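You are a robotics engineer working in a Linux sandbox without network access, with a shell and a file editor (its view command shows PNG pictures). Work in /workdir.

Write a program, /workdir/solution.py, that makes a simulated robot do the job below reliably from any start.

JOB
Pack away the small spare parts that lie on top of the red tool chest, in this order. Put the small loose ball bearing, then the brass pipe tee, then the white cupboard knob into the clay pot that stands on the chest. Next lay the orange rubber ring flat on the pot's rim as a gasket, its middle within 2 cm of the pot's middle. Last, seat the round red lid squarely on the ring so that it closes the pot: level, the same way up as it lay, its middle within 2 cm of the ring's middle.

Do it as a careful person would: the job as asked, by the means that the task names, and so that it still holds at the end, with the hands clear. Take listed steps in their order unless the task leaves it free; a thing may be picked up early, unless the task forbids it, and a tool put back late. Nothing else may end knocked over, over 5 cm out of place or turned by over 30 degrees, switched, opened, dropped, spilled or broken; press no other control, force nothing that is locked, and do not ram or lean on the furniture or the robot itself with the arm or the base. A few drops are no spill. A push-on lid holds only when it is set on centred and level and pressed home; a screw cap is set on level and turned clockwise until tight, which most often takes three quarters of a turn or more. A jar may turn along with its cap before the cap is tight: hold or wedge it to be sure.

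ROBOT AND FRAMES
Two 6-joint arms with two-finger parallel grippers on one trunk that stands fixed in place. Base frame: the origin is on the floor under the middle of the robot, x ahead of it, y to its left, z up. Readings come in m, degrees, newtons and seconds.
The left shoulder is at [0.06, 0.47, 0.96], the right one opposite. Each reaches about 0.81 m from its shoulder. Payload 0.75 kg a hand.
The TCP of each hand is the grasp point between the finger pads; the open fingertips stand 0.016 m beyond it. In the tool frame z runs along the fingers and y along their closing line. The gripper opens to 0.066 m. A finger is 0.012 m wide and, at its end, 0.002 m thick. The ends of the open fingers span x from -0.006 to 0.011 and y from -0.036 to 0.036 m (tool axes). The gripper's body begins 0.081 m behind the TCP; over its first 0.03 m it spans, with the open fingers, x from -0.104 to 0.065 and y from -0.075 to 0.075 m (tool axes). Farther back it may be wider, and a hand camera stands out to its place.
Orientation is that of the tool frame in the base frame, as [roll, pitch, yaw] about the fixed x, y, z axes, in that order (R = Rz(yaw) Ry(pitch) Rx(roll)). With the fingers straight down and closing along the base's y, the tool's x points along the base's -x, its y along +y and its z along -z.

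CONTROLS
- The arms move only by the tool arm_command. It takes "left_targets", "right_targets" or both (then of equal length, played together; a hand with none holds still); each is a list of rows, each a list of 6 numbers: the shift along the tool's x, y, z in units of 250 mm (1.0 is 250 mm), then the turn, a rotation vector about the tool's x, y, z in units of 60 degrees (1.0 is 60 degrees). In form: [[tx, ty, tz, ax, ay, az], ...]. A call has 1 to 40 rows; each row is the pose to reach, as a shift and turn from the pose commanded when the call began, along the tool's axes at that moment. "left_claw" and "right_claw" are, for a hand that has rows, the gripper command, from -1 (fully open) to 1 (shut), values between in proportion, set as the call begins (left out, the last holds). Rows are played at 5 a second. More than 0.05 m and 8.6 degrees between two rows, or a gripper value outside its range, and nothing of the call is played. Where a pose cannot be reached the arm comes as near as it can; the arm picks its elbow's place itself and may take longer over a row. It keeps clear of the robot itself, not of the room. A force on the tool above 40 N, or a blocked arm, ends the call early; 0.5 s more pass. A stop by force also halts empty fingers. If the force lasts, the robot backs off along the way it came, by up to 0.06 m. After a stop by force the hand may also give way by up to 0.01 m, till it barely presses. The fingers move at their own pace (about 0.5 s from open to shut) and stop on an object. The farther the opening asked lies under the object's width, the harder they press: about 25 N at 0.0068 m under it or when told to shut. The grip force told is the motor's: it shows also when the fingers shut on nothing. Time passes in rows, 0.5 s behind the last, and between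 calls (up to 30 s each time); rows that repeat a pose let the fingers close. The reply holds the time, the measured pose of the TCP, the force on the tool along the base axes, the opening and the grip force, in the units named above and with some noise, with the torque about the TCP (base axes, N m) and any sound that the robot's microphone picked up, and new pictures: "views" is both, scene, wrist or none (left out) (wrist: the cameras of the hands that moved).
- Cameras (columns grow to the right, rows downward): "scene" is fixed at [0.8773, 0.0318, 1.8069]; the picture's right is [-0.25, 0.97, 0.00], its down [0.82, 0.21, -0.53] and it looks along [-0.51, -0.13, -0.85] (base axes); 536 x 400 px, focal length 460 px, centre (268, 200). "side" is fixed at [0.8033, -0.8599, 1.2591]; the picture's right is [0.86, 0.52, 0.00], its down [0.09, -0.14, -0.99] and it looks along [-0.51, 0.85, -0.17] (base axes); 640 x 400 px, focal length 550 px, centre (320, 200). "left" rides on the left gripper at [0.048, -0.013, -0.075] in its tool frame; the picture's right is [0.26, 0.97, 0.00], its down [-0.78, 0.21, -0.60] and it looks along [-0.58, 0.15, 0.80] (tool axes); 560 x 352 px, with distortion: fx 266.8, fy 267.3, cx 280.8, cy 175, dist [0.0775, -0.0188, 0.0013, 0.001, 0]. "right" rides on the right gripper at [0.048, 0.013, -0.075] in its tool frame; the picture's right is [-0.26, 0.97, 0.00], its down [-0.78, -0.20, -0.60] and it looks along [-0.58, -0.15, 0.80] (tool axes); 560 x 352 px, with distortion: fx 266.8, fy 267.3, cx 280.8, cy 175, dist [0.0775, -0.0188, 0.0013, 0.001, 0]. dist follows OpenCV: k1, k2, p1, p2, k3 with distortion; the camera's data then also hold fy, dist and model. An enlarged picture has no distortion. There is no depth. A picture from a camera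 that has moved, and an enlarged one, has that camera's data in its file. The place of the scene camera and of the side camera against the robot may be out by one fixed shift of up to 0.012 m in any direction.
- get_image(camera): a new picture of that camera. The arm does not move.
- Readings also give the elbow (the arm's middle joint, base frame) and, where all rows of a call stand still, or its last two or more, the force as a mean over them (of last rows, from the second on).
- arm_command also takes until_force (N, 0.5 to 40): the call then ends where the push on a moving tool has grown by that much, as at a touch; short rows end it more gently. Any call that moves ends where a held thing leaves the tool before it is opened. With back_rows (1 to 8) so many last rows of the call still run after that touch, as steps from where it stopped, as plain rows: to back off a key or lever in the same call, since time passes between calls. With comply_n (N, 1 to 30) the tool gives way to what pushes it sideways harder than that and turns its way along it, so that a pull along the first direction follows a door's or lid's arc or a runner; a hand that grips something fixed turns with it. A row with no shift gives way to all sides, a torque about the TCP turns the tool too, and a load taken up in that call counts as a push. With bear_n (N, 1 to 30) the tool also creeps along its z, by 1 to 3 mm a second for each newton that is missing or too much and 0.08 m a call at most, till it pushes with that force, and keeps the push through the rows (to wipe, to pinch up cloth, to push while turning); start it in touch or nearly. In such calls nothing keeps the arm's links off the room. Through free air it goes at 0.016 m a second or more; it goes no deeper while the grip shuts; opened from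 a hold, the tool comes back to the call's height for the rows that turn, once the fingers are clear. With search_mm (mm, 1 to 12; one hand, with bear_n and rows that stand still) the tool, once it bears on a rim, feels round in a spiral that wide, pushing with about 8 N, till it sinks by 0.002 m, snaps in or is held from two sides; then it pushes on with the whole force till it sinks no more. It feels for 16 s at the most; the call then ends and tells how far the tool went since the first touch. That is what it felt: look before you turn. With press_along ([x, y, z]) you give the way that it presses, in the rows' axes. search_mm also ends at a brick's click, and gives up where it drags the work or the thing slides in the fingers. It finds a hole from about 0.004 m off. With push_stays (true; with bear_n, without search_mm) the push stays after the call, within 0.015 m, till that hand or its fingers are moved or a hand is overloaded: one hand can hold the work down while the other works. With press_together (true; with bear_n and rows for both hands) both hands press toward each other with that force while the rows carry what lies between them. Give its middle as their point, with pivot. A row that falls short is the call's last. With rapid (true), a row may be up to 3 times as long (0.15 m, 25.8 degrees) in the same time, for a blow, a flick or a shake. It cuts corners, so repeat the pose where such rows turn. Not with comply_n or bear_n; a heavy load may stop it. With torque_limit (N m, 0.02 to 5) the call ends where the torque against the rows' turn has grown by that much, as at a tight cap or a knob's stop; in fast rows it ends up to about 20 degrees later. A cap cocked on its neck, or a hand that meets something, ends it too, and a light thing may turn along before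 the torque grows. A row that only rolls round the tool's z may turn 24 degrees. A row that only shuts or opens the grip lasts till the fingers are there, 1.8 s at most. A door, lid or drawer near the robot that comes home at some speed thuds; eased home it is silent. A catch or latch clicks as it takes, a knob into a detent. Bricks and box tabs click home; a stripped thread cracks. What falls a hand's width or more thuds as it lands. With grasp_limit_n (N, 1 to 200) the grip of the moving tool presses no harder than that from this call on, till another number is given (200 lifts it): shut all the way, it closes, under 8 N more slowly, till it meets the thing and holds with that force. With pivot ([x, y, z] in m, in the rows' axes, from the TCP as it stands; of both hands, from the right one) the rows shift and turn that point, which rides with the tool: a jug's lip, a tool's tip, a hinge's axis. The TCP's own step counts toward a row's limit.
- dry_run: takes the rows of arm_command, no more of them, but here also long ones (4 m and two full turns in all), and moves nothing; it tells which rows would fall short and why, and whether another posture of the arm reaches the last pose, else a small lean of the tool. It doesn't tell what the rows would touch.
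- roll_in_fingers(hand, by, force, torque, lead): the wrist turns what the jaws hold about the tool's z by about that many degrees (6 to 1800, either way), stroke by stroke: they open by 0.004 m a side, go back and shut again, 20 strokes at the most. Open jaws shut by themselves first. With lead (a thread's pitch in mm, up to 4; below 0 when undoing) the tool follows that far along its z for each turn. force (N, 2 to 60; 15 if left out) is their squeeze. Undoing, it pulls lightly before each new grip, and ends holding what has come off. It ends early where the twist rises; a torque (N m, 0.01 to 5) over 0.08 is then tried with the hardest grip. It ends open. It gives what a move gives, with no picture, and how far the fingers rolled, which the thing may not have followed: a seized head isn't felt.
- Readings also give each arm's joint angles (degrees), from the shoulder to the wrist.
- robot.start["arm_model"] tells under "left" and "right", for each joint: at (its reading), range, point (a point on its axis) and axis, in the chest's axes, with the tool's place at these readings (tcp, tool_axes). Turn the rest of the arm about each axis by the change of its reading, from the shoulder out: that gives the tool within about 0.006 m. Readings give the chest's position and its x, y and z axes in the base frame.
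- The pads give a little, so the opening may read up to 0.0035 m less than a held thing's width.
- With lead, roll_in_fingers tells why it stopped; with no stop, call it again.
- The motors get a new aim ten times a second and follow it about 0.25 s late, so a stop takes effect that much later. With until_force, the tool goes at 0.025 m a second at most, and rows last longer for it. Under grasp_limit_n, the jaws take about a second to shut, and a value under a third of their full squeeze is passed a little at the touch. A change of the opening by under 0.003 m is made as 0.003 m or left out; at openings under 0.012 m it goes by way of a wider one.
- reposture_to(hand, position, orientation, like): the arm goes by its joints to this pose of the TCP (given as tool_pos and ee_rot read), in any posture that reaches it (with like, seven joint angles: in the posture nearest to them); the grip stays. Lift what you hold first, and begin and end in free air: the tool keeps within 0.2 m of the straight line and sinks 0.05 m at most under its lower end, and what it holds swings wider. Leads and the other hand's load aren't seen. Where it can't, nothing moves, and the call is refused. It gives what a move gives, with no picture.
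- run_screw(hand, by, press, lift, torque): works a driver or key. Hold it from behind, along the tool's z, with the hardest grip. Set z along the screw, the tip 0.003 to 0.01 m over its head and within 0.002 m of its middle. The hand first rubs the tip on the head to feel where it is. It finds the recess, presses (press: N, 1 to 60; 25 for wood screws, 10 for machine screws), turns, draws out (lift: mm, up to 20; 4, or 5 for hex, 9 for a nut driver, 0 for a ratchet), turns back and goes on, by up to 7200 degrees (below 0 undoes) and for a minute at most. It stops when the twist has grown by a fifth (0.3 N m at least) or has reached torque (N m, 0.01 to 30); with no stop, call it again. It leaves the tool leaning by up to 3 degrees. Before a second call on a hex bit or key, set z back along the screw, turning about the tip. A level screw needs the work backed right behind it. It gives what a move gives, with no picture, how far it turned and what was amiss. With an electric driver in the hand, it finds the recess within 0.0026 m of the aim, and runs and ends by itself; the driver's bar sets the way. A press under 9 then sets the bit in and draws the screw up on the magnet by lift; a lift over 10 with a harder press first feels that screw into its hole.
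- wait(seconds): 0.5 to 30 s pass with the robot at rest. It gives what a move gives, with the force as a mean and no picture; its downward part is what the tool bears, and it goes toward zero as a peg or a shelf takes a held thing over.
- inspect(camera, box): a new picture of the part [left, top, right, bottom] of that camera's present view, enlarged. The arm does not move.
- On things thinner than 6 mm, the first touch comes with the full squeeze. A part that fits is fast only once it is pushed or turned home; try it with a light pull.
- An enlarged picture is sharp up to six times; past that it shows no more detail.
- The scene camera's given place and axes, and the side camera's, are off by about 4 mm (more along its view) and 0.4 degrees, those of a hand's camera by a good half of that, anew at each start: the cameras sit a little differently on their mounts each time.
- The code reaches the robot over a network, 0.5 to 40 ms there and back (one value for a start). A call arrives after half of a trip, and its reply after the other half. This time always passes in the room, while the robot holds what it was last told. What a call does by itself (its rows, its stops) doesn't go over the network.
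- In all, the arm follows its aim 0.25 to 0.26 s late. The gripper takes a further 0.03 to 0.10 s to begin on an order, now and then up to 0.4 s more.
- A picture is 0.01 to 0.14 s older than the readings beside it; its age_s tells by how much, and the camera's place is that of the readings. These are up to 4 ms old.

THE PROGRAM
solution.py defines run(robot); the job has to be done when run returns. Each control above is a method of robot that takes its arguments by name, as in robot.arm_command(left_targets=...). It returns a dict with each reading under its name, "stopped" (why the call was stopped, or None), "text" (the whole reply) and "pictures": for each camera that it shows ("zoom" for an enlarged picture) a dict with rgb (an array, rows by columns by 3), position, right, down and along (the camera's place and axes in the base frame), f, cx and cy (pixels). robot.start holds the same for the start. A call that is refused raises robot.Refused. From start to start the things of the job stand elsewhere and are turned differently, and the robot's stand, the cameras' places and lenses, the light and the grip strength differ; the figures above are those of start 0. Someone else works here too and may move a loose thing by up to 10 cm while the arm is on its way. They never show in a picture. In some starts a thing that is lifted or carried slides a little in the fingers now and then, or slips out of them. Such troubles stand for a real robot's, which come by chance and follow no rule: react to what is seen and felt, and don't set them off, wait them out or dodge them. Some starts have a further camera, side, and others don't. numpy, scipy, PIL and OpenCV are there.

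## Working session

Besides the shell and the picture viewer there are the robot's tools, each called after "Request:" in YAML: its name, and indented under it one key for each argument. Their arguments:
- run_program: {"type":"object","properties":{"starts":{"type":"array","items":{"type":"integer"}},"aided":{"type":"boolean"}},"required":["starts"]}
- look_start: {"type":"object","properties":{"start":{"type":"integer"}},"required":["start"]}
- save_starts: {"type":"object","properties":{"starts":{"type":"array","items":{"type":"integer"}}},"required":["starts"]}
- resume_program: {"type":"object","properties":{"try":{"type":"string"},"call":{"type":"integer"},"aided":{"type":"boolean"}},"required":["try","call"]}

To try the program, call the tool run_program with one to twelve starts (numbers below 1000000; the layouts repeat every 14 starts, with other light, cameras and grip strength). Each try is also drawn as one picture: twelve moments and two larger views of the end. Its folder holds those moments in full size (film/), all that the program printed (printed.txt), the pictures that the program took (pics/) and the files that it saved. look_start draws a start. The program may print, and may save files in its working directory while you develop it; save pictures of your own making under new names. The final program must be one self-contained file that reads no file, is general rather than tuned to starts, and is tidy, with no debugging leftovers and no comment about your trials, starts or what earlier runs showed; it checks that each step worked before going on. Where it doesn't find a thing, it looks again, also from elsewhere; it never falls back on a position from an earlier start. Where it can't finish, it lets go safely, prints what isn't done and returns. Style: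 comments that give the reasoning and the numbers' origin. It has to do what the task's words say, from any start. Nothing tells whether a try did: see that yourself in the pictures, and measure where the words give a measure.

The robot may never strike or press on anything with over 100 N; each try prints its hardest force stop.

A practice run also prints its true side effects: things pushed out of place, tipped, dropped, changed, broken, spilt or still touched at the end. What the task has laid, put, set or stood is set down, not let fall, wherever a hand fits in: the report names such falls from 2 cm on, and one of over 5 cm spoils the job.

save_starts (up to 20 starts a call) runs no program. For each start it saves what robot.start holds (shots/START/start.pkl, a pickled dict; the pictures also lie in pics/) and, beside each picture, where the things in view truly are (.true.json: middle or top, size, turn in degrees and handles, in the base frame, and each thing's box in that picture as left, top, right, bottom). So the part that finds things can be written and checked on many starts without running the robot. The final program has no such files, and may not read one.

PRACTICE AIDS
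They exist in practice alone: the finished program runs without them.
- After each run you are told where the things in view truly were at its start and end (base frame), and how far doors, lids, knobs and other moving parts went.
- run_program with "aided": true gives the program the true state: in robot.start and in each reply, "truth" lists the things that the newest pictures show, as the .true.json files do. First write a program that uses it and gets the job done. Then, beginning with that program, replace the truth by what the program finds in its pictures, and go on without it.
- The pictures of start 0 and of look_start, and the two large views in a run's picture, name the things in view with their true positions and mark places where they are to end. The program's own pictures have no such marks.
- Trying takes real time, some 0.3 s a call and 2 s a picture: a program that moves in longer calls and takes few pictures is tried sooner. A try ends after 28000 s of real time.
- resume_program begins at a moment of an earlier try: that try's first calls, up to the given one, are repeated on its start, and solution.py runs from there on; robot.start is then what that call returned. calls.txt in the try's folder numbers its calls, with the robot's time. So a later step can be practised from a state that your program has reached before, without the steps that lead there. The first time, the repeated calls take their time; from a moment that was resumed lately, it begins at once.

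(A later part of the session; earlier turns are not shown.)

View /tmp/lid0.png

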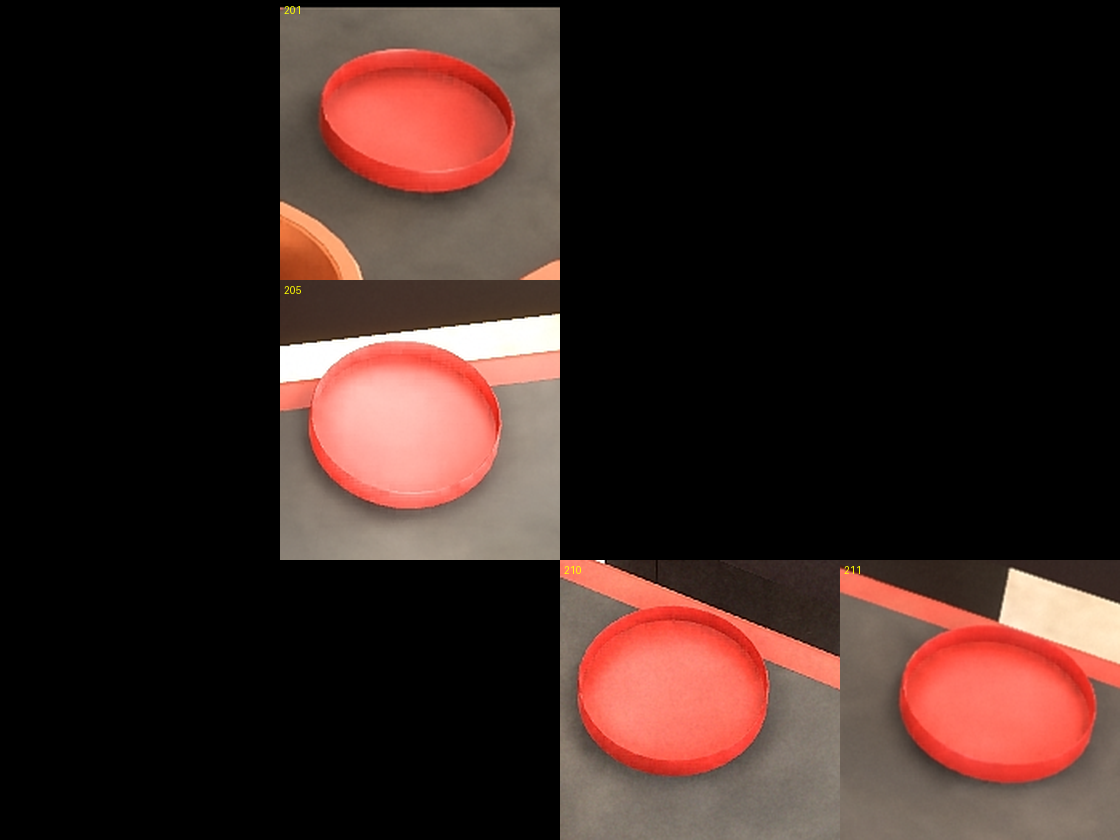

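Request:
run_program:
  starts: [212,213,214,215,216,217,218,219,220,221,222,223]
  aided: false

```text
start 212: the program ran to its end; ended at 268 s after 133 calls; force stops 1, the hardest at 40 N; side effects: none; picture: runs/021_start212/film.png
truly, at the start (base frame, m): ball bearing middle [0.441, -0.097, 0.903], turned -115.0 degrees; clay pot middle [0.499, 0.043, 0.934], turned -176.0 degrees; pipe tee middle [0.491, -0.124, 0.907], turned -87.0 degrees; cupboard knob middle [0.459, -0.04, 0.91], turned 139.0 degrees; rubber jar ring middle [0.414, 0.162, 0.899], turned -1.0 degrees; spare jar lid middle [0.468, 0.271, 0.903], turned 7.0 degrees; bearing block middle [0.45, -0.22, 0.935], turned -98.0 degrees; tool chest spanners drawer middle [0.453, 0.02, 0.817], slid to 0.0 (shut 0.0, open 0.304)
truly, at the end (base frame, m): ball bearing middle [0.49, 0.042, 0.909], turned -38.0 degrees; clay pot middle [0.499, 0.043, 0.934], turned -176.0 degrees; pipe tee middle [0.507, 0.044, 0.925], turned -104.0 degrees; cupboard knob middle [0.509, 0.026, 0.951], turned 93.0 degrees; rubber jar ring middle [0.499, 0.042, 0.971], turned -6.0 degrees; spare jar lid middle [0.5, 0.042, 0.978], turned -10.0 degrees
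truly, parts that move: tool chest spanners drawer slides from 0 (shut) to 304 (open) mm: 0 at the start, 0 to 0 on the way, 0 at the end; tool chest sockets drawer slides from 0 (shut) to 304 (open) mm: 0 at the start, 0 to 0 on the way, 0 at the end; tool chest drivers drawer slides from 0 (shut) to 304 (open) mm: 0 at the start, 0 to 0 on the way, 0 at the end
The three parts are in the pot, and ring and lid close it.

start 213: the program ran to its end; ended at 277 s after 139 calls; force stops 0; side effects: none; picture: runs/021_start213/film.png
truly, at the start (base frame, m): ball bearing middle [0.358, -0.133, 0.903], turned 122.0 degrees; clay pot middle [0.495, 0.047, 0.934], turned 49.0 degrees; pipe tee middle [0.475, -0.044, 0.907], turned 140.0 degrees; cupboard knob middle [0.374, 0.018, 0.91], turned -157.0 degrees; rubber jar ring middle [0.534, 0.238, 0.899], turned 6.0 degrees; spare jar lid middle [0.328, 0.256, 0.903], turned 172.0 degrees; bearing block middle [0.463, -0.22, 0.935], turned -98.0 degrees; tool chest spanners drawer middle [0.453, 0.02, 0.817], slid to 0.0 (shut 0.0, open 0.304)
truly, at the end (base frame, m): ball bearing middle [0.496, 0.048, 0.909], turned 135.0 degrees; clay pot middle [0.495, 0.047, 0.934], turned 49.0 degrees; pipe tee middle [0.493, 0.048, 0.923], turned 136.0 degrees; cupboard knob middle [0.503, 0.04, 0.944], turned -150.0 degrees; rubber jar ring middle [0.495, 0.048, 0.971], turned -13.0 degrees; spare jar lid middle [0.495, 0.047, 0.978], turned 172.0 degrees
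truly, parts that move: tool chest spanners drawer slides from 0 (shut) to 304 (open) mm: 0 at the start, 0 to 0 on the way, 0 at the end; tool chest sockets drawer slides from 0 (shut) to 304 (open) mm: 0 at the start, 0 to 0 on the way, 0 at the end; tool chest drivers drawer slides from 0 (shut) to 304 (open) mm: 0 at the start, 0 to 0 on the way, 0 at the end
The three parts are in the pot, and ring and lid close it.

start 214: the program ran to its end; ended at 237 s after 120 calls; force stops 3, the hardest at 40 N; side effects: none; picture: runs/021_start214/film.png
truly, at the start (base frame, m): ball bearing middle [0.319, -0.038, 0.903], turned 69.0 degrees; clay pot middle [0.504, 0.082, 0.934], turned 92.0 degrees; pipe tee middle [0.472, -0.01, 0.907], turned 96.0 degrees; cupboard knob middle [0.383, -0.033, 0.91], turned 54.0 degrees; rubber jar ring middle [0.639, 0.214, 0.899], turned 55.0 degrees; spare jar lid middle [0.464, 0.366, 0.903], turned 167.0 degrees; tool chest spanners drawer middle [0.453, 0.12, 0.817], slid to 0.0 (shut 0.0, open 0.304); bearing block middle [0.484, -0.12, 0.935], turned -98.0 degrees; tool chest sockets drawer middle [0.45, 0.12, 0.747], slid to 0.0 (shut 0.0, open 0.304)
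truly, at the end (base frame, m): ball bearing middle [0.51, 0.075, 0.909], turned 90.0 degrees; clay pot middle [0.503, 0.082, 0.934], turned 93.0 degrees; pipe tee middle [0.496, 0.087, 0.922], turned 48.0 degrees; cupboard knob middle [0.514, 0.071, 0.94], turned 67.0 degrees; rubber jar ring middle [0.503, 0.081, 0.971], turned 44.0 degrees; spare jar lid middle [0.504, 0.08, 0.978], turned 148.0 degrees
truly, parts that move: tool chest spanners drawer slides from 0 (shut) to 304 (open) mm: 0 at the start, 0 to 0 on the way, 0 at the end; tool chest sockets drawer slides from 0 (shut) to 304 (open) mm: 0 at the start, 0 to 0 on the way, 0 at the end; tool chest drivers drawer slides from 0 (shut) to 304 (open) mm: 0 at the start, 0 to 0 on the way, 0 at the end; tool chest pliers drawer slides from 0 (shut) to 304 (open) mm: 0 at the start, 0 to 0 on the way, 0 at the end
The three parts are in the pot, and ring and lid close it.

start 215: the program ran to its end; ended at 245 s after 137 calls; force stops 0; side effects: none; picture: runs/021_start215/film.png
truly, at the start (base frame, m): ball bearing middle [0.334, -0.124, 0.903], turned 2.0 degrees; clay pot middle [0.483, 0.048, 0.934], turned 61.0 degrees; pipe tee middle [0.446, -0.069, 0.907], turned -36.0 degrees; cupboard knob middle [0.384, 0.046, 0.91], turned -116.0 degrees; rubber jar ring middle [0.502, 0.192, 0.899], turned -123.0 degrees; spare jar lid middle [0.383, 0.193, 0.903], turned 50.0 degrees; bearing block middle [0.355, -0.22, 0.935], turned -98.0 degrees; tool chest spanners drawer middle [0.453, 0.02, 0.817], slid to 0.0 (shut 0.0, open 0.304)
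truly, at the end (base frame, m): ball bearing middle [0.488, 0.044, 0.909], turned 22.0 degrees; clay pot middle [0.483, 0.048, 0.934], turned 61.0 degrees; pipe tee middle [0.485, 0.046, 0.923], turned -43.0 degrees; cupboard knob middle [0.491, 0.038, 0.944], turned -113.0 degrees; rubber jar ring middle [0.484, 0.047, 0.971], turned -133.0 degrees; spare jar lid middle [0.484, 0.044, 0.978], turned 40.0 degrees
truly, parts that move: tool chest spanners drawer slides from 0 (shut) to 304 (open) mm: 0 at the start, 0 to 0 on the way, 0 at the end; tool chest sockets drawer slides from 0 (shut) to 304 (open) mm: 0 at the start, 0 to 0 on the way, 0 at the end; tool chest drivers drawer slides from 0 (shut) to 304 (open) mm: 0 at the start, 0 to 0 on the way, 0 at the end; tool chest pliers drawer slides from 0 (shut) to 304 (open) mm: 0 at the start, 0 to 0 on the way, 0 at the end
pipe tee: it lies otherwise than the grip was planned for
The three parts are in the pot, and ring and lid close it.

start 216: the program ran to its end; ended at 298 s after 147 calls; force stops 0; side effects: none; picture: runs/021_start216/film.png
truly, at the start (base frame, m): ball bearing middle [0.323, -0.148, 0.903], turned 8.0 degrees; clay pot middle [0.486, -0.06, 0.934], turned 90.0 degrees; pipe tee middle [0.477, -0.145, 0.907], turned -46.0 degrees; cupboard knob middle [0.416, -0.186, 0.91], turned 115.0 degrees; rubber jar ring middle [0.529, 0.202, 0.899], turned -110.0 degrees; spare jar lid middle [0.413, 0.164, 0.903], turned 53.0 degrees; bearing block middle [0.466, -0.32, 0.935], turned -98.0 degrees; tool chest spanners drawer middle [0.453, -0.08, 0.817], slid to 0.0 (shut 0.0, open 0.304); tool chest sockets drawer middle [0.45, -0.08, 0.747], slid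 to 0.0 (shut 0.0, open 0.304)
truly, at the end (base frame, m): ball bearing middle [0.49, -0.059, 0.909], turned -6.0 degrees; clay pot middle [0.486, -0.062, 0.934], turned 94.0 degrees; pipe tee middle [0.488, -0.057, 0.923], turned -39.0 degrees; cupboard knob middle [0.492, -0.053, 0.944], turned 126.0 degrees; rubber jar ring middle [0.486, -0.061, 0.971], turned -103.0 degrees; spare jar lid middle [0.485, -0.06, 0.978], turned 42.0 degrees; bearing block middle [0.466, -0.32, 0.935], turned -98.0 degrees
truly, parts that move: tool chest spanners drawer slides from 0 (shut) to 304 (open) mm: 0 at the start, 0 to 0 on the way, 0 at the end; tool chest sockets drawer slides from 0 (shut) to 304 (open) mm: 0 at the start, 0 to 0 on the way, 0 at the end; tool chest drivers drawer slides from 0 (shut) to 304 (open) mm: 0 at the start, 0 to 0 on the way, 0 at the end; tool chest pliers drawer slides from 0 (shut) to 304 (open) mm: 0 at the start, 0 to 0 on the way, 0 at the end; tool chest clamps drawer slides from 0 (shut) to 304 (open) mm: 0 at the start, 0 to 0 on the way, 0 at the end
rubber ring: it has slipped out of the fingers
The three parts are in the pot, and ring and lid close it.

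start 217: the program ran to its end; ended at 264 s after 130 calls; force stops 0; side effects: none; picture: runs/021_start217/film.png
truly, at the start (base frame, m): ball bearing middle [0.474, -0.167, 0.903], turned -81.0 degrees; clay pot middle [0.521, -0.052, 0.934], turned -122.0 degrees; pipe tee middle [0.551, -0.169, 0.907], turned 6.0 degrees; cupboard knob middle [0.436, -0.07, 0.91], turned -106.0 degrees; rubber jar ring middle [0.664, 0.21, 0.899], turned -131.0 degrees; spare jar lid middle [0.415, 0.169, 0.903], turned 97.0 degrees; bearing block middle [0.54, -0.27, 0.935], turned -98.0 degrees; tool chest spanners drawer middle [0.503, -0.03, 0.817], slid to 0.0 (shut 0.0, open 0.304)
truly, at the end (base frame, m): ball bearing middle [0.53, -0.048, 0.909], turned -75.0 degrees; clay pot middle [0.521, -0.052, 0.934], turned -122.0 degrees; pipe tee middle [0.522, -0.052, 0.923], turned 39.0 degrees; cupboard knob middle [0.531, -0.046, 0.944], turned -124.0 degrees; rubber jar ring middle [0.522, -0.051, 0.971], turned 170.0 degrees; spare jar lid middle [0.522, -0.052, 0.978], turned 80.0 degrees
truly, parts that move: tool chest spanners drawer slides from 0 (shut) to 304 (open) mm: 0 at the start, 0 to 0 on the way, 0 at the end; tool chest sockets drawer slides from 0 (shut) to 304 (open) mm: 0 at the start, 0 to 0 on the way, 0 at the end; tool chest drivers drawer slides from 0 (shut) to 304 (open) mm: 0 at the start, 0 to 0 on the way, 0 at the end; tool chest pliers drawer slides from 0 (shut) to 304 (open) mm: 0 at the start, 0 to 0 on the way, 0 at the end
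The three parts are in the pot, and ring and lid close it.

start 218: the program ran to its end; ended at 364 s after 138 calls; force stops 6, the hardest at 40 N; side effects: none; picture: runs/021_start218/film.png
truly, at the start (base frame, m): ball bearing middle [0.313, -0.078, 0.903], turned -159.0 degrees; clay pot middle [0.494, -0.033, 0.934], turned 2.0 degrees; pipe tee middle [0.368, -0.026, 0.907], turned -160.0 degrees; cupboard knob middle [0.331, 0.074, 0.91], turned -94.0 degrees; rubber jar ring middle [0.511, 0.176, 0.899], turned 64.0 degrees; spare jar lid middle [0.393, 0.219, 0.903], turned 140.0 degrees; bearing block middle [0.39, -0.212, 0.935], turned -98.0 degrees; tool chest spanners drawer middle [0.453, 0.07, 0.817], slid to 0.0 (shut 0.0, open 0.304)
truly, at the end (base frame, m): ball bearing middle [0.5, -0.027, 0.909], turned 178.0 degrees; clay pot middle [0.493, -0.033, 0.934], turned 3.0 degrees; pipe tee middle [0.5, -0.034, 0.923], turned -137.0 degrees; cupboard knob middle [0.498, -0.023, 0.944], turned -107.0 degrees; rubber jar ring middle [0.493, -0.034, 0.971], turned 51.0 degrees; spare jar lid middle [0.492, -0.035, 0.978], turned 121.0 degrees
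truly, parts that move: tool chest spanners drawer slides from 0 (shut) to 304 (open) mm: 0 at the start, 0 to 0 on the way, 0 at the end; tool chest sockets drawer slides from 0 (shut) to 304 (open) mm: 0 at the start, 0 to 0 on the way, 0 at the end; tool chest drivers drawer slides from 0 (shut) to 304 (open) mm: 0 at the start, 0 to 0 on the way, 0 at the end; tool chest pliers drawer slides from 0 (shut) to 304 (open) mm: 0 at the start, 0 to 0 on the way, 0 at the end; tool chest clamps drawer slides from 0 (shut) to 304 (open) mm: 0 at the start, 0 to 0 on the way, 0 at the end
rubber ring: the rubber ring is not seen where it was
The three parts are in the pot, and ring and lid close it.

start 219: the program ran to its end; ended at 244 s after 123 calls; force stops 0; side effects: none; picture: runs/021_start219/film.png
truly, at the start (base frame, m): ball bearing middle [0.332, -0.051, 0.903], turned 111.0 degrees; clay pot middle [0.462, 0.027, 0.934], turned 163.0 degrees; pipe tee middle [0.498, -0.098, 0.907], turned 153.0 degrees; cupboard knob middle [0.317, 0.012, 0.91], turned 158.0 degrees; rubber jar ring middle [0.48, 0.244, 0.899], turned 158.0 degrees; spare jar lid middle [0.316, 0.197, 0.903], turned -83.0 degrees; bearing block middle [0.39, -0.166, 0.935], turned -98.0 degrees; tool chest spanners drawer middle [0.453, 0.02, 0.817], slid to 0.0 (shut 0.0, open 0.304)
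truly, at the end (base frame, m): ball bearing middle [0.467, 0.019, 0.909], turned 136.0 degrees; clay pot middle [0.462, 0.026, 0.934], turned 164.0 degrees; pipe tee middle [0.463, 0.019, 0.923], turned 144.0 degrees; cupboard knob middle [0.472, 0.019, 0.944], turned 164.0 degrees; rubber jar ring middle [0.463, 0.024, 0.971], turned 125.0 degrees; spare jar lid middle [0.463, 0.023, 0.978], turned -99.0 degrees
truly, parts that move: tool chest spanners drawer slides from 0 (shut) to 304 (open) mm: 0 at the start, 0 to 0 on the way, 0 at the end; tool chest sockets drawer slides from 0 (shut) to 304 (open) mm: 0 at the start, 0 to 0 on the way, 0 at the end; tool chest drivers drawer slides from 0 (shut) to 304 (open) mm: 0 at the start, 0 to 0 on the way, 0 at the end; tool chest pliers drawer slides from 0 (shut) to 304 (open) mm: 0 at the start, 0 to 0 on the way, 0 at the end
The three parts are in the pot, and ring and lid close it.

start 220: the program ran to its end; ended at 241 s after 119 calls; force stops 0; side effects: none; picture: runs/021_start220/film.png
truly, at the start (base frame, m): ball bearing middle [0.321, -0.086, 0.903], turned 103.0 degrees; clay pot middle [0.503, -0.008, 0.934], turned 4.0 degrees; pipe tee middle [0.485, -0.115, 0.907], turned 51.0 degrees; cupboard knob middle [0.372, -0.014, 0.91], turned 31.0 degrees; rubber jar ring middle [0.663, 0.222, 0.899], turned -147.0 degrees; spare jar lid middle [0.519, 0.258, 0.903], turned 44.0 degrees; bearing block middle [0.472, -0.22, 0.935], turned -98.0 degrees; tool chest spanners drawer middle [0.453, 0.02, 0.817], slid to 0.0 (shut 0.0, open 0.304)
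truly, at the end (base frame, m): ball bearing middle [0.51, -0.002, 0.909], turned 105.0 degrees; clay pot middle [0.501, -0.008, 0.934], turned 10.0 degrees; pipe tee middle [0.499, -0.002, 0.923], turned 68.0 degrees; cupboard knob middle [0.512, -0.002, 0.944], turned 16.0 degrees; rubber jar ring middle [0.503, -0.008, 0.971], turned -162.0 degrees; spare jar lid middle [0.503, -0.007, 0.978], turned 28.0 degrees
truly, parts that move: tool chest spanners drawer slides from 0 (shut) to 304 (open) mm: 0 at the start, 0 to 0 on the way, 0 at the end; tool chest sockets drawer slides from 0 (shut) to 304 (open) mm: 0 at the start, 0 to 0 on the way, 0 at the end; tool chest drivers drawer slides from 0 (shut) to 304 (open) mm: 0 at the start, 0 to 0 on the way, 0 at the end; tool chest pliers drawer slides from 0 (shut) to 304 (open) mm: 0 at the start, 0 to 0 on the way, 0 at the end; tool chest clamps drawer slides from 0 (shut) to 304 (open) mm: 0 at the start, 0 to 0 on the way, 0 at the end
The three parts are in the pot, and ring and lid close it.

start 221: the program ran to its end; ended at 248 s after 113 calls; force stops 0; side effects: none; picture: runs/021_start221/film.png
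truly, at the start (base frame, m): ball bearing middle [0.334, 0.008, 0.903], turned -5.0 degrees; clay pot middle [0.433, 0.047, 0.934], turned -92.0 degrees; pipe tee middle [0.464, -0.069, 0.907], turned 37.0 degrees; cupboard knob middle [0.37, -0.059, 0.91], turned 93.0 degrees; rubber jar ring middle [0.601, 0.089, 0.899], turned 76.0 degrees; spare jar lid middle [0.387, 0.255, 0.903], turned 14.0 degrees; bearing block middle [0.448, -0.22, 0.935], turned -98.0 degrees; tool chest spanners drawer middle [0.453, 0.02, 0.817], slid to 0.0 (shut 0.0, open 0.304)
truly, at the end (base frame, m): ball bearing middle [0.438, 0.049, 0.909], turned -38.0 degrees; clay pot middle [0.434, 0.046, 0.934], turned -92.0 degrees; pipe tee middle [0.427, 0.049, 0.923], turned 64.0 degrees; cupboard knob middle [0.448, 0.038, 0.941], turned 75.0 degrees; rubber jar ring middle [0.433, 0.046, 0.971], turned 70.0 degrees; spare jar lid middle [0.434, 0.046, 0.978], turned 12.0 degrees
truly, parts that move: tool chest spanners drawer slides from 0 (shut) to 304 (open) mm: 0 at the start, 0 to 0 on the way, 0 at the end
The three parts are in the pot, and ring and lid close it.

start 222: the program ran to its end; ended at 202 s after 126 calls; force stops 0; side effects: none; picture: runs/021_start222/film.png
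truly, at the start (base frame, m): ball bearing middle [0.311, 0.011, 0.903], turned -130.0 degrees; clay pot middle [0.394, 0.135, 0.934], turned 98.0 degrees; pipe tee middle [0.488, 0.027, 0.907], turned -124.0 degrees; cupboard knob middle [0.381, 0.025, 0.91], turned -160.0 degrees; rubber jar ring middle [0.636, 0.211, 0.899], turned -73.0 degrees; spare jar lid middle [0.5, 0.191, 0.903], turned 10.0 degrees; tool chest spanners drawer middle [0.453, 0.12, 0.817], slid to 0.0 (shut 0.0, open 0.304); bearing block middle [0.469, -0.12, 0.935], turned -98.0 degrees
truly, at the end (base frame, m): ball bearing middle [0.395, 0.134, 0.909], turned -121.0 degrees; clay pot middle [0.392, 0.133, 0.934], turned 97.0 degrees; pipe tee middle [0.397, 0.134, 0.923], turned -122.0 degrees; cupboard knob middle [0.392, 0.138, 0.944], turned -153.0 degrees; rubber jar ring middle [0.393, 0.133, 0.971], turned -97.0 degrees; spare jar lid middle [0.394, 0.131, 0.978], turned 1.0 degrees
truly, parts that move: tool chest spanners drawer slides from 0 (shut) to 304 (open) mm: 0 at the start, 0 to 0 on the way, 0 at the end; tool chest sockets drawer slides from 0 (shut) to 304 (open) mm: 0 at the start, 0 to 0 on the way, 0 at the end; tool chest drivers drawer slides from 0 (shut) to 304 (open) mm: 0 at the start, 0 to 0 on the way, 0 at the end; tool chest pliers drawer slides from 0 (shut) to 304 (open) mm: 0 at the start, 0 to 0 on the way, 0 at the end; tool chest clamps drawer slides from 0 (shut) to 304 (open) mm: 0 at the start, 0 to 0 on the way, 0 at the end
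cupboard knob: it lies otherwise than the grip was planned for
The three parts are in the pot, and ring and lid close it.

start 223: the program ran to its end; ended at 691 s after 112 calls; force stops 0; side effects: rubber jar ring doesn't lie flat; picture: runs/021_start223/film.png
truly, at the start (base frame, m): ball bearing middle [0.458, -0.024, 0.903], turned 13.0 degrees; clay pot middle [0.427, 0.072, 0.934], turned 9.0 degrees; pipe tee middle [0.452, -0.082, 0.907], turned 169.0 degrees; cupboard knob middle [0.344, 0.098, 0.91], turned -123.0 degrees; rubber jar ring middle [0.484, 0.331, 0.899], turned 34.0 degrees; spare jar lid middle [0.332, 0.274, 0.903], turned -15.0 degrees; tool chest spanners drawer middle [0.453, 0.07, 0.817], slid to 0.0 (shut 0.0, open 0.304); bearing block middle [0.39, -0.139, 0.935], turned -98.0 degrees
truly, at the end (base frame, m): ball bearing middle [0.432, 0.075, 0.909], turned -46.0 degrees; clay pot middle [0.427, 0.072, 0.934], turned 9.0 degrees; pipe tee middle [0.422, 0.071, 0.923], turned 128.0 degrees; cupboard knob middle [0.433, 0.066, 0.944], turned -151.0 degrees; rubber jar ring middle [0.442, 0.11, 0.938], turned -24.0 degrees; spare jar lid middle [0.332, 0.274, 0.903], turned -15.0 degrees
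truly, parts that move: tool chest spanners drawer slides from 0 (shut) to 304 (open) mm: 0 at the start, 0 to 0 on the way, 0 at the end
rubber ring: it has slipped out of the fingers
rubber ring: no arm could get at it
rubber ring: no arm could get at it
rubber ring: no arm could get at it
rubber ring: no arm could get at it
rubber ring: no arm could get at it
rubber ring: no arm could get at it
rubber ring: no arm could get at it
rubber ring: it lies otherwise than the grip was planned for
rubber ring: no arm could get at it
rubber ring: it is not seen where it was
rubber ring: no arm could get at it
Stopping: the rubber ring could not be put in its place.
Not in place: rubber ring, red lid
```

View /workdir/runs/021_start223/film.png

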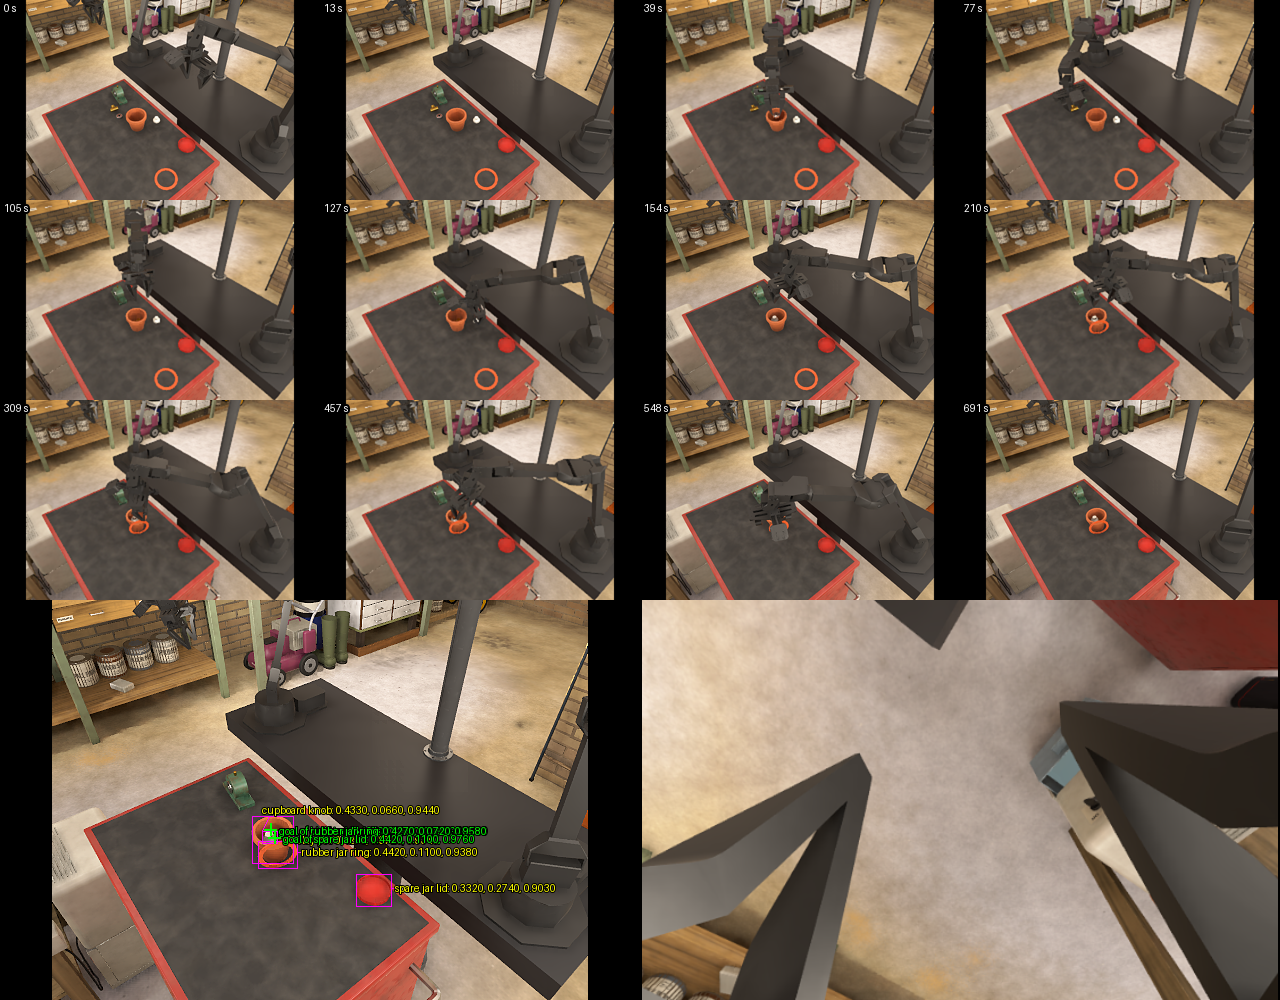

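```bash
cd /workdir && tail -50 runs/021_start223/calls.txt | tr '\n' ';'; echo; ls runs/021_start223/pics | grep png | tail -40 | tr '\n' ' '; wc -l dev/p*.py; cat dev/build.sh
```

```text
63 141.3 s arm_command;64 142.8 s arm_command;65 144.1 s arm_command;66 145.7 s arm_command;67 153.4 s arm_command;68 153.5 s inspect;69 154.1 s get_image;70 160.2 s arm_command;71 162.0 s arm_command;72 163.8 s arm_command;73 165.4 s arm_command;74 166.9 s arm_command;75 168.5 s arm_command;76 169.8 s arm_command;77 171.1 s arm_command;78 175.2 s arm_command;79 176.6 s arm_command;80 177.7 s arm_command;81 177.7 s get_image;82 209.7 s arm_command;83 211.0 s arm_command;84 236.6 s get_image;85 258.1 s arm_command;86 279.7 s get_image;87 308.7 s arm_command;88 333.1 s get_image;89 354.9 s arm_command;90 377.3 s get_image;91 404.0 s arm_command;92 428.7 s get_image;93 457.3 s arm_command;94 463.4 s arm_command;95 487.3 s get_image;96 516.4 s arm_command;97 522.5 s arm_command;98 544.9 s get_image;99 547.8 s arm_command;100 548.1 s get_image;101 557.7 s arm_command;102 562.7 s arm_command;103 586.9 s get_image;104 595.6 s arm_command;105 597.0 s arm_command;106 601.9 s arm_command;107 606.5 s inspect;108 624.4 s get_image;109 654.7 s arm_command;110 660.5 s arm_command;111 689.2 s arm_command;112 691.4 s arm_command;
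062_zoom.png 063_scene.png 066_left.png 068_left.png 069_left.png 075_left.png 076_left.png 078_left.png 079_left.png 086_left.png 088_zoom.png 089_scene.png 090_left.png 091_left.png 092_left.png 098_left.png 099_left.png 103_scene.png 106_left.png 107_scene.png 108_left.png 110_scene.png 111_left.png 113_scene.png 114_left.png 116_scene.png 117_left.png 119_scene.png 122_left.png 123_scene.png 126_left.png 127_scene.png 128_left.png 129_scene.png 131_left.png 132_scene.png 135_right.png 136_zoom.png 137_scene.png 139_right.png   323 dev/p1_base.py
  713 dev/p2_vision.py
  167 dev/p3_arm.py
  183 dev/p4_plan.py
  607 dev/p5_job.py
   21 dev/p7_peep.py
   19 dev/p7_ring.py
   18 dev/p8_drop.py
   26 dev/p9_log.py
 2077 total
#!/bin/sh
cd /workdir
cat dev/p1_base.py dev/p2_vision.py dev/p3_arm.py dev/p4_plan.py dev/p5_job.py > solution.py
[ "$1" = peep ] && cat dev/p7_peep.py >> solution.py
[ "$1" = drop ] && cat dev/p8_drop.py >> solution.py
[ "$1" = final ] || cat dev/p9_log.py >> solution.py
python3 -m py_compile solution.py
```

```bash
cd /workdir && cat dev/p1_base.py
```

```text
"""Put the bearing, the tee and the knob into the clay pot; close it with the ring and the lid.

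The arms' readings are off by degrees and the cameras' places by millimetres, while the lid
overlaps the ring by 2 mm. So every picture is fitted with the outlines of the things, and one
Kalman filter draws from these fits where the things are and how arms and cameras are off.
All motion is planned in that corrected frame. Units are metres and radians; shapes are in mm.
"""
from dataclasses import dataclass
from itertools import chain, product

import cv2
import numpy as np
from scipy.spatial.transform import Rotation

MM = 1e-3
DEG = np.pi / 180
UP = np.array([0.0, 0.0, 1.0])
ROUND = np.arange(0, 360, 10) * DEG

# The chest's top, measured in enlarged pictures: a dark mat inside a red border.
TOP = 0.898
MAT_SIZE = np.array([0.410, 0.639])
BORDER = 0.014


class Trouble(Exception):
    """The present attempt has failed; another one may work."""


class Slip(Trouble):
    """The hand has lost what it held."""


class GiveUp(Exception):
    """The job cannot be finished."""


# ---------------------------------------------------------------- geometry

def turn_x(a):
    c, s = np.cos(a), np.sin(a)
    return np.array([[1.0, 0, 0], [0, c, -s], [0, s, c]])


def turn_y(a):
    c, s = np.cos(a), np.sin(a)
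    return np.array([[c, 0, s], [0, 1.0, 0], [-s, 0, c]])


def turn_z(a):
    c, s = np.cos(a), np.sin(a)
    return np.array([[c, -s, 0], [s, c, 0], [0, 0, 1.0]])


def turn(vector):
    return cv2.Rodrigues(np.array(vector, float))[0]


def turn_vector(matrix):
    return Rotation.from_matrix(matrix).as_rotvec()


def wrap(angle):
    return (angle + np.pi) % (2 * np.pi) - np.pi


def norm(vector, axis=None):
    return np.linalg.norm(vector, axis=axis)


@dataclass(eq=False)
class Pose:
    """A frame: its origin p and its axes, the columns of R."""
    p: np.ndarray
    R: np.ndarray

    def __call__(self, points):
        return points @ self.R.T + self.p

    def __mul__(self, other):
        return Pose(self(other.p), self.R @ other.R)

    def inverse(self):
        return Pose(-self.R.T @ self.p, self.R.T)

    def shifted(self, shift):
        return Pose(self.p + shift, self.R)

    def nudged(self, error):
        """Shifted by error[:3] and turned about its own origin by error[3:]."""
        return Pose(self.p + error[:3], turn(error[3:]) @ self.R)

    def toward(self, other, part):
        return Pose(self.p + part * (other.p - self.p),
                    turn(part * turn_vector(other.R @ self.R.T)) @ self.R)


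BASE = Pose(np.zeros(3), np.eye(3))


def free_twists(axes, origin):
    """Rows (velocity at the base's origin, spin) for three shifts and three turns about origin."""
    return np.block([[axes.T, np.zeros((3, 3))], [np.cross(origin, axes.T), axes.T]])


# ---------------------------------------------------------------- the arms' geometry

# From the task's text and robot.start["arm_model"].
SHOULDERS = {"left": np.array([0.06, 0.47, 0.96]), "right": np.array([0.06, -0.47, 0.96])}
UPPER_ARM, FOREARM, HAND_LENGTH = 0.3059, 0.300, 0.1998
TOOL_AXES = np.array([[0, 0, 1.0], [0, 1, 0], [-1, 0, 0]])
FULL_GAP = 0.066

# Joints as counted here: waist, shoulder (down from level), elbow (from straight), forearm
# roll, wrist bend, hand roll. The limits keep well inside the true ones, and the wrist stays
# 8 mm short of the stretched arm's length, near which the arm no longer follows a pose.
JOINT_LOW = np.array([-120, -125, 0, -80, 15, -150]) * DEG
JOINT_HIGH = np.array([120, -12, 150, 80, 119, 150]) * DEG
REACH = UPPER_ARM + FOREARM - 0.008


def forward(side, q):
    """The tool's pose, the joints' axes and a point on each axis."""
    waist = turn_z(q[0])
    upper = waist @ turn_y(q[1])
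    fore = upper @ turn_y(q[2])
    rolled = fore @ turn_x(q[3])
    hand = rolled @ turn_y(q[4]) @ turn_x(q[5])
    shoulder = SHOULDERS[side]
    elbow = shoulder + UPPER_ARM * upper[:, 0]
    wrist = elbow + FOREARM * fore[:, 0]
    axes = np.array([UP, upper[:, 1], fore[:, 1], fore[:, 0], rolled[:, 1], hand[:, 0]])
    points = np.array([shoulder, shoulder, elbow, wrist, wrist, wrist])
    return Pose(wrist + HAND_LENGTH * hand[:, 0], hand @ TOOL_AXES), axes, points


def inverse(side, tool):
    """Joints for a tool pose, elbow up; out of reach the elbow comes out straight."""
    wrist = tool.p - HAND_LENGTH * tool.R[:, 2] - SHOULDERS[side]
    cos = (wrist @ wrist - UPPER_ARM ** 2 - FOREARM ** 2) / (2 * UPPER_ARM * FOREARM)
    elbow = np.arccos(min(max(cos, -1), 1))
    waist = np.arctan2(wrist[1], wrist[0])
    shoulder = -(np.arctan2(wrist[2], np.hypot(wrist[0], wrist[1]))
                 + np.arctan2(FOREARM * np.sin(elbow), UPPER_ARM + FOREARM * np.cos(elbow)))
    rest = (turn_z(waist) @ turn_y(shoulder + elbow)).T @ tool.R @ TOOL_AXES.T
    return np.array([waist, shoulder, elbow, np.arctan2(rest[1, 0], -rest[2, 0]),
                     np.arccos(min(max(rest[0, 0], -1), 1)), np.arctan2(rest[0, 1], rest[0, 2])])


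def hand_axes(heading, tilt):
    """Fingers down, leaning by tilt toward heading. The closing line stays level."""
    return turn_z(heading) @ turn_y(-tilt) @ np.diag([-1.0, 1, -1])


def heading_from(side, point):
    return np.arctan2(point[1] - SHOULDERS[side][1], point[0] - SHOULDERS[side][0])


# A finger as the hand's camera shows it (tool axes, mm, y counted from its inner tip): a wedge
# whose end lies 4 mm off the tool's axis, and a rounded block behind it.
WEDGE_END = np.array([[x, y, 16] for x in (-1.0, 9.1) for y in (-0.1, 1.5)])
WEDGE_ROOT = np.array([[x, y, -31.2] for x in (-18.8, 17.8) for y in (4.8, 24.1)])
FINGER_BLOCK = np.array(
    [[18 + 10.6 * np.cos(a), y, -50.4 + 10.6 * np.sin(a)]
     for a in np.arange(-60, 91, 30) * DEG for y in (6, 28)]
    + [[-27, y, -48] for y in (6, 28)] + WEDGE_ROOT.tolist())
TIP = np.array([4.0, 0, 16]) * MM
EYE = np.array([48.0, 0, -75]) * MM     # the hand's camera, from the task's text


def both_fingers(points, gap):
    one = points * MM + [0, gap / 2, 0]
    return [one, one * [1, -1, 1]]


def finger_hulls(gap):
    return both_fingers(np.vstack([WEDGE_END, WEDGE_ROOT]), gap) + both_fingers(FINGER_BLOCK, gap)


def grid(xs, ys, z):
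    return np.array([[x, y, z] for x in xs for y in ys], float)


# Points on the hand for clearance tests. The body's spans are the task's: the fingers' rail,
# the camera and the housing opposite it.
FINGER_SKIN = np.vstack(
    [WEDGE_END + t * (WEDGE_ROOT - WEDGE_END) for t in np.linspace(0, 1, 13)]
    + [[[x, y + t * dy, 16 - 47.2 * t]] for t in np.linspace(0, 1, 7)
       for x, y, dy in ((4 - 4.5 * t, 1.5, 22.6), (4 - 4.5 * t, -0.1, 4.9))]
    + [FINGER_BLOCK, grid((-20, 0, 20), (7, 28), -65)])
BODY_SKIN = MM * np.vstack([grid((-22, 0, 22), np.linspace(-75, 75, 11), -81),
                            grid((36, 52, 68), (-26, -9, 9, 26), -68),
                            grid((-104, -84, -63, -42), (-26, 0, 26), -85)])


def hand_skin(gap):
    return np.vstack(both_fingers(FINGER_SKIN, gap) + [BODY_SKIN])


# ---------------------------------------------------------------- the things' shapes

def circle(radius, z, n=32):
    a = np.arange(n) * 2 * np.pi / n
    return MM * np.column_stack([radius * np.cos(a), radius * np.sin(a), np.full(n, z)])


def lathe(*profile, n=32):
    """A convex solid of revolution through the given (radius, height) pairs."""
    return np.vstack([circle(radius, z, n) for radius, z in profile])


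def lying(radius, start, end, axis, centre):
    """A cylinder along x (axis 0) or y (axis 1)."""
    points = lathe((radius, start), (radius, end), n=20)
    return points[:, [2, 0, 1] if axis == 0 else [0, 2, 1]] + MM * np.array(centre)


@dataclass
class Figure:
    """A union of convex point sets, perhaps with a round hole (its upper and lower circle)."""
    hulls: list
    hole: tuple = None
    through: bool = True

    def moved(self, pose):
        return Figure([*map(pose, self.hulls)], self.hole and [*map(pose, self.hole)], self.through)


@dataclass
class Span:
    """Where the fingers can close across a thing: the middle, the closing line and the width."""
    middle: np.ndarray
    across: np.ndarray
    width: float


def spans_round(radius, z, width):
    """Spans along radii, their middles that far from the axis."""
    return [Span(MM * (radius * turn_z(a)[0] + z * UP), turn_z(a)[0], MM * width)
            for a in ROUND if radius or a < np.pi]


@dataclass(eq=False)
class Kind:
    name: str
    body: Figure            # what it hides in a picture
    colour: str
    posts: list             # upright cylinders round it, to keep clear of: x, y, radius, height
    spans: list = ()
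    sink: float = 5.5       # how far the fingertips go below a span's middle
    marks: list = ()        # the faces that show the colour, where that isn't the whole body
    yaws: tuple = (0.0,)
    detail: float = 0.0     # px per mm that a picture needs to show it
    least_fit: float = 0.75     # share of the outline that has to fit where it is newly found
    settled: Pose = BASE    # in a propped posture: the frame of the usual one
    wobble: float = 0.0     # in a propped posture: degrees by which its tilt may differ

    def figure(self, pose, eye):
        """What shows the colour from there."""
        return min(self.marks or [self.body], key=lambda f: norm(pose(f.hulls[0]).mean(0) - eye))


# All sizes were measured in enlarged pictures; each origin is the middle of the thing's foot.
POT_HEIGHT, POT_MOUTH, POT_RIM = 0.072, 0.0345, 0.0415
POT_FLOOR, POT_FLOOR_RADIUS = 0.005, 0.0235
RING_HEIGHT = 0.003
YAWS = np.arange(0, 360, 15) * DEG
POT = Kind("clay pot",
           Figure([lathe((41.5, 59.4), (41.5, 71), (40.5, 72)), lathe((26.7, 0), (37.9, 60))],
                  (circle(35, 72, 40), circle(34.2, 67, 40)), through=False),
           "orange", [(0, 0, 42, 72)], spans_round(38, 65, 7), least_fit=0.6)
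# Ring and lid are wider than the hand opens, and are taken by their walls.
RING = Kind("rubber ring",
            Figure([lathe((39.8, 0), (39.8, 3))], (circle(31, 3, 40), circle(31, 0, 40))),
            "orange", [(0, 0, 40, 3)], spans_round(35.5, 1.5, 9), sink=2.5, least_fit=0.6)
LID = Kind("red lid", Figure([lathe((33.7, 0), (33.7, 10))]),
           "red", [(0, 0, 34, 10)], spans_round(33, 5, 1), sink=3.5, least_fit=0.6)
# The bearing's steel mirrors the mat, so it is known by its red seals.
BEARING = Kind("ball bearing", Figure([lathe((13.3, 0), (13.3, 10), n=24)]),
               "red", [(0, 0, 13, 10)], spans_round(0, 5, 26), sink=3, detail=0.9,
               marks=[Figure([circle(10.4, z, 24)], (circle(7, z, 20),) * 2) for z in (0.4, 9.6)])
# The tee is taken by its flat ends, from which it can't be squeezed out.
TEE = Kind("pipe tee",
           Figure([lying(9, -17, 17, 0, (0, -6.5, 9)), lying(9, -6.5, 15.5, 1, (0, 0, 9))]),
           "gold", [(-9, -6.5, 11, 18), (9, -6.5, 11, 18), (0, 7, 11, 18)],
           [Span(MM * np.array([0, 0, 9]), np.array([0, 1, 0]), 0.031),
            Span(MM * np.array([0, -6.5, 9]), np.array([1, 0, 0]), 0.034)],
           yaws=YAWS, detail=0.8)
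KNOB = Kind("cupboard knob",
            Figure([lathe((11, 0), (15.5, 4.5), (15, 9.5), (7, 14), n=20),
                    lathe((7, 14), (8, 24), n=20)]),
            "white", [(0, 0, 16, 12), (0, 0, 8, 24)], spans_round(0, 7.5, 31), detail=0.8)
BLOCK = Kind("bearing block",
             Figure([MM * np.vstack([grid((-55, 55), (-20, 20), z) for z in (0, 12)]),
                     lying(30, -15, 15, 1, (0, 0, 34))]),
             "green", [(-15, 0, 23, 62), (15, 0, 23, 62), (0, 0, 18, 75),
                       (-38, 0, 27, 13), (38, 0, 27, 13)], yaws=ROUND[:18], least_fit=0.55)


def toppled(kind, axes, yaws, wobble=0.0):
    """A kind turned into another posture, with the spans that are still about level."""
    points = np.vstack(kind.body.hulls) @ axes.T
    low, high = points.min(0), points.max(0)
    move = Pose(-np.append((low + high)[:2] / 2, low[2]), axes)
    radius = norm((points + move.p)[:, :2], 1).max()
    spans = [Span(move(span.middle), axes @ span.across, span.width) for span in kind.spans]
    return Kind(kind.name, kind.body.moved(move), kind.colour,
                [(0, 0, radius / MM, (high - low)[2] / MM)],
                [span for span in spans if abs(span.across[2]) < 0.13],
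                marks=[mark.moved(move) for mark in kind.marks], yaws=yaws, detail=kind.detail,
                settled=move if wobble else BASE, wobble=wobble)


# How a thing may come to rest after a fall: the ring propped up on another thing; the bearing on
# edge; the tee on its back, its branch or an end; the knob on its stem, or on its side, where
# the stem points down by 26 degrees.
TOPPLED = {
    RING: [toppled(RING, turn_y(tilt * DEG), YAWS[::1 + (tilt < 30)], wobble=5)
           for tilt in (10, 25, 40, 55, 70)],
    BEARING: [toppled(BEARING, turn_y(90 * DEG), YAWS[:12])],
    TEE: [toppled(TEE, turn_x(90 * DEG), YAWS[:12]), toppled(TEE, turn_x(-90 * DEG), YAWS[:12]),
          toppled(TEE, turn_y(90 * DEG), YAWS)],
    KNOB: [toppled(KNOB, turn_y(180 * DEG), YAWS[:1]), toppled(KNOB, turn_y(116 * DEG), YAWS)]}
```

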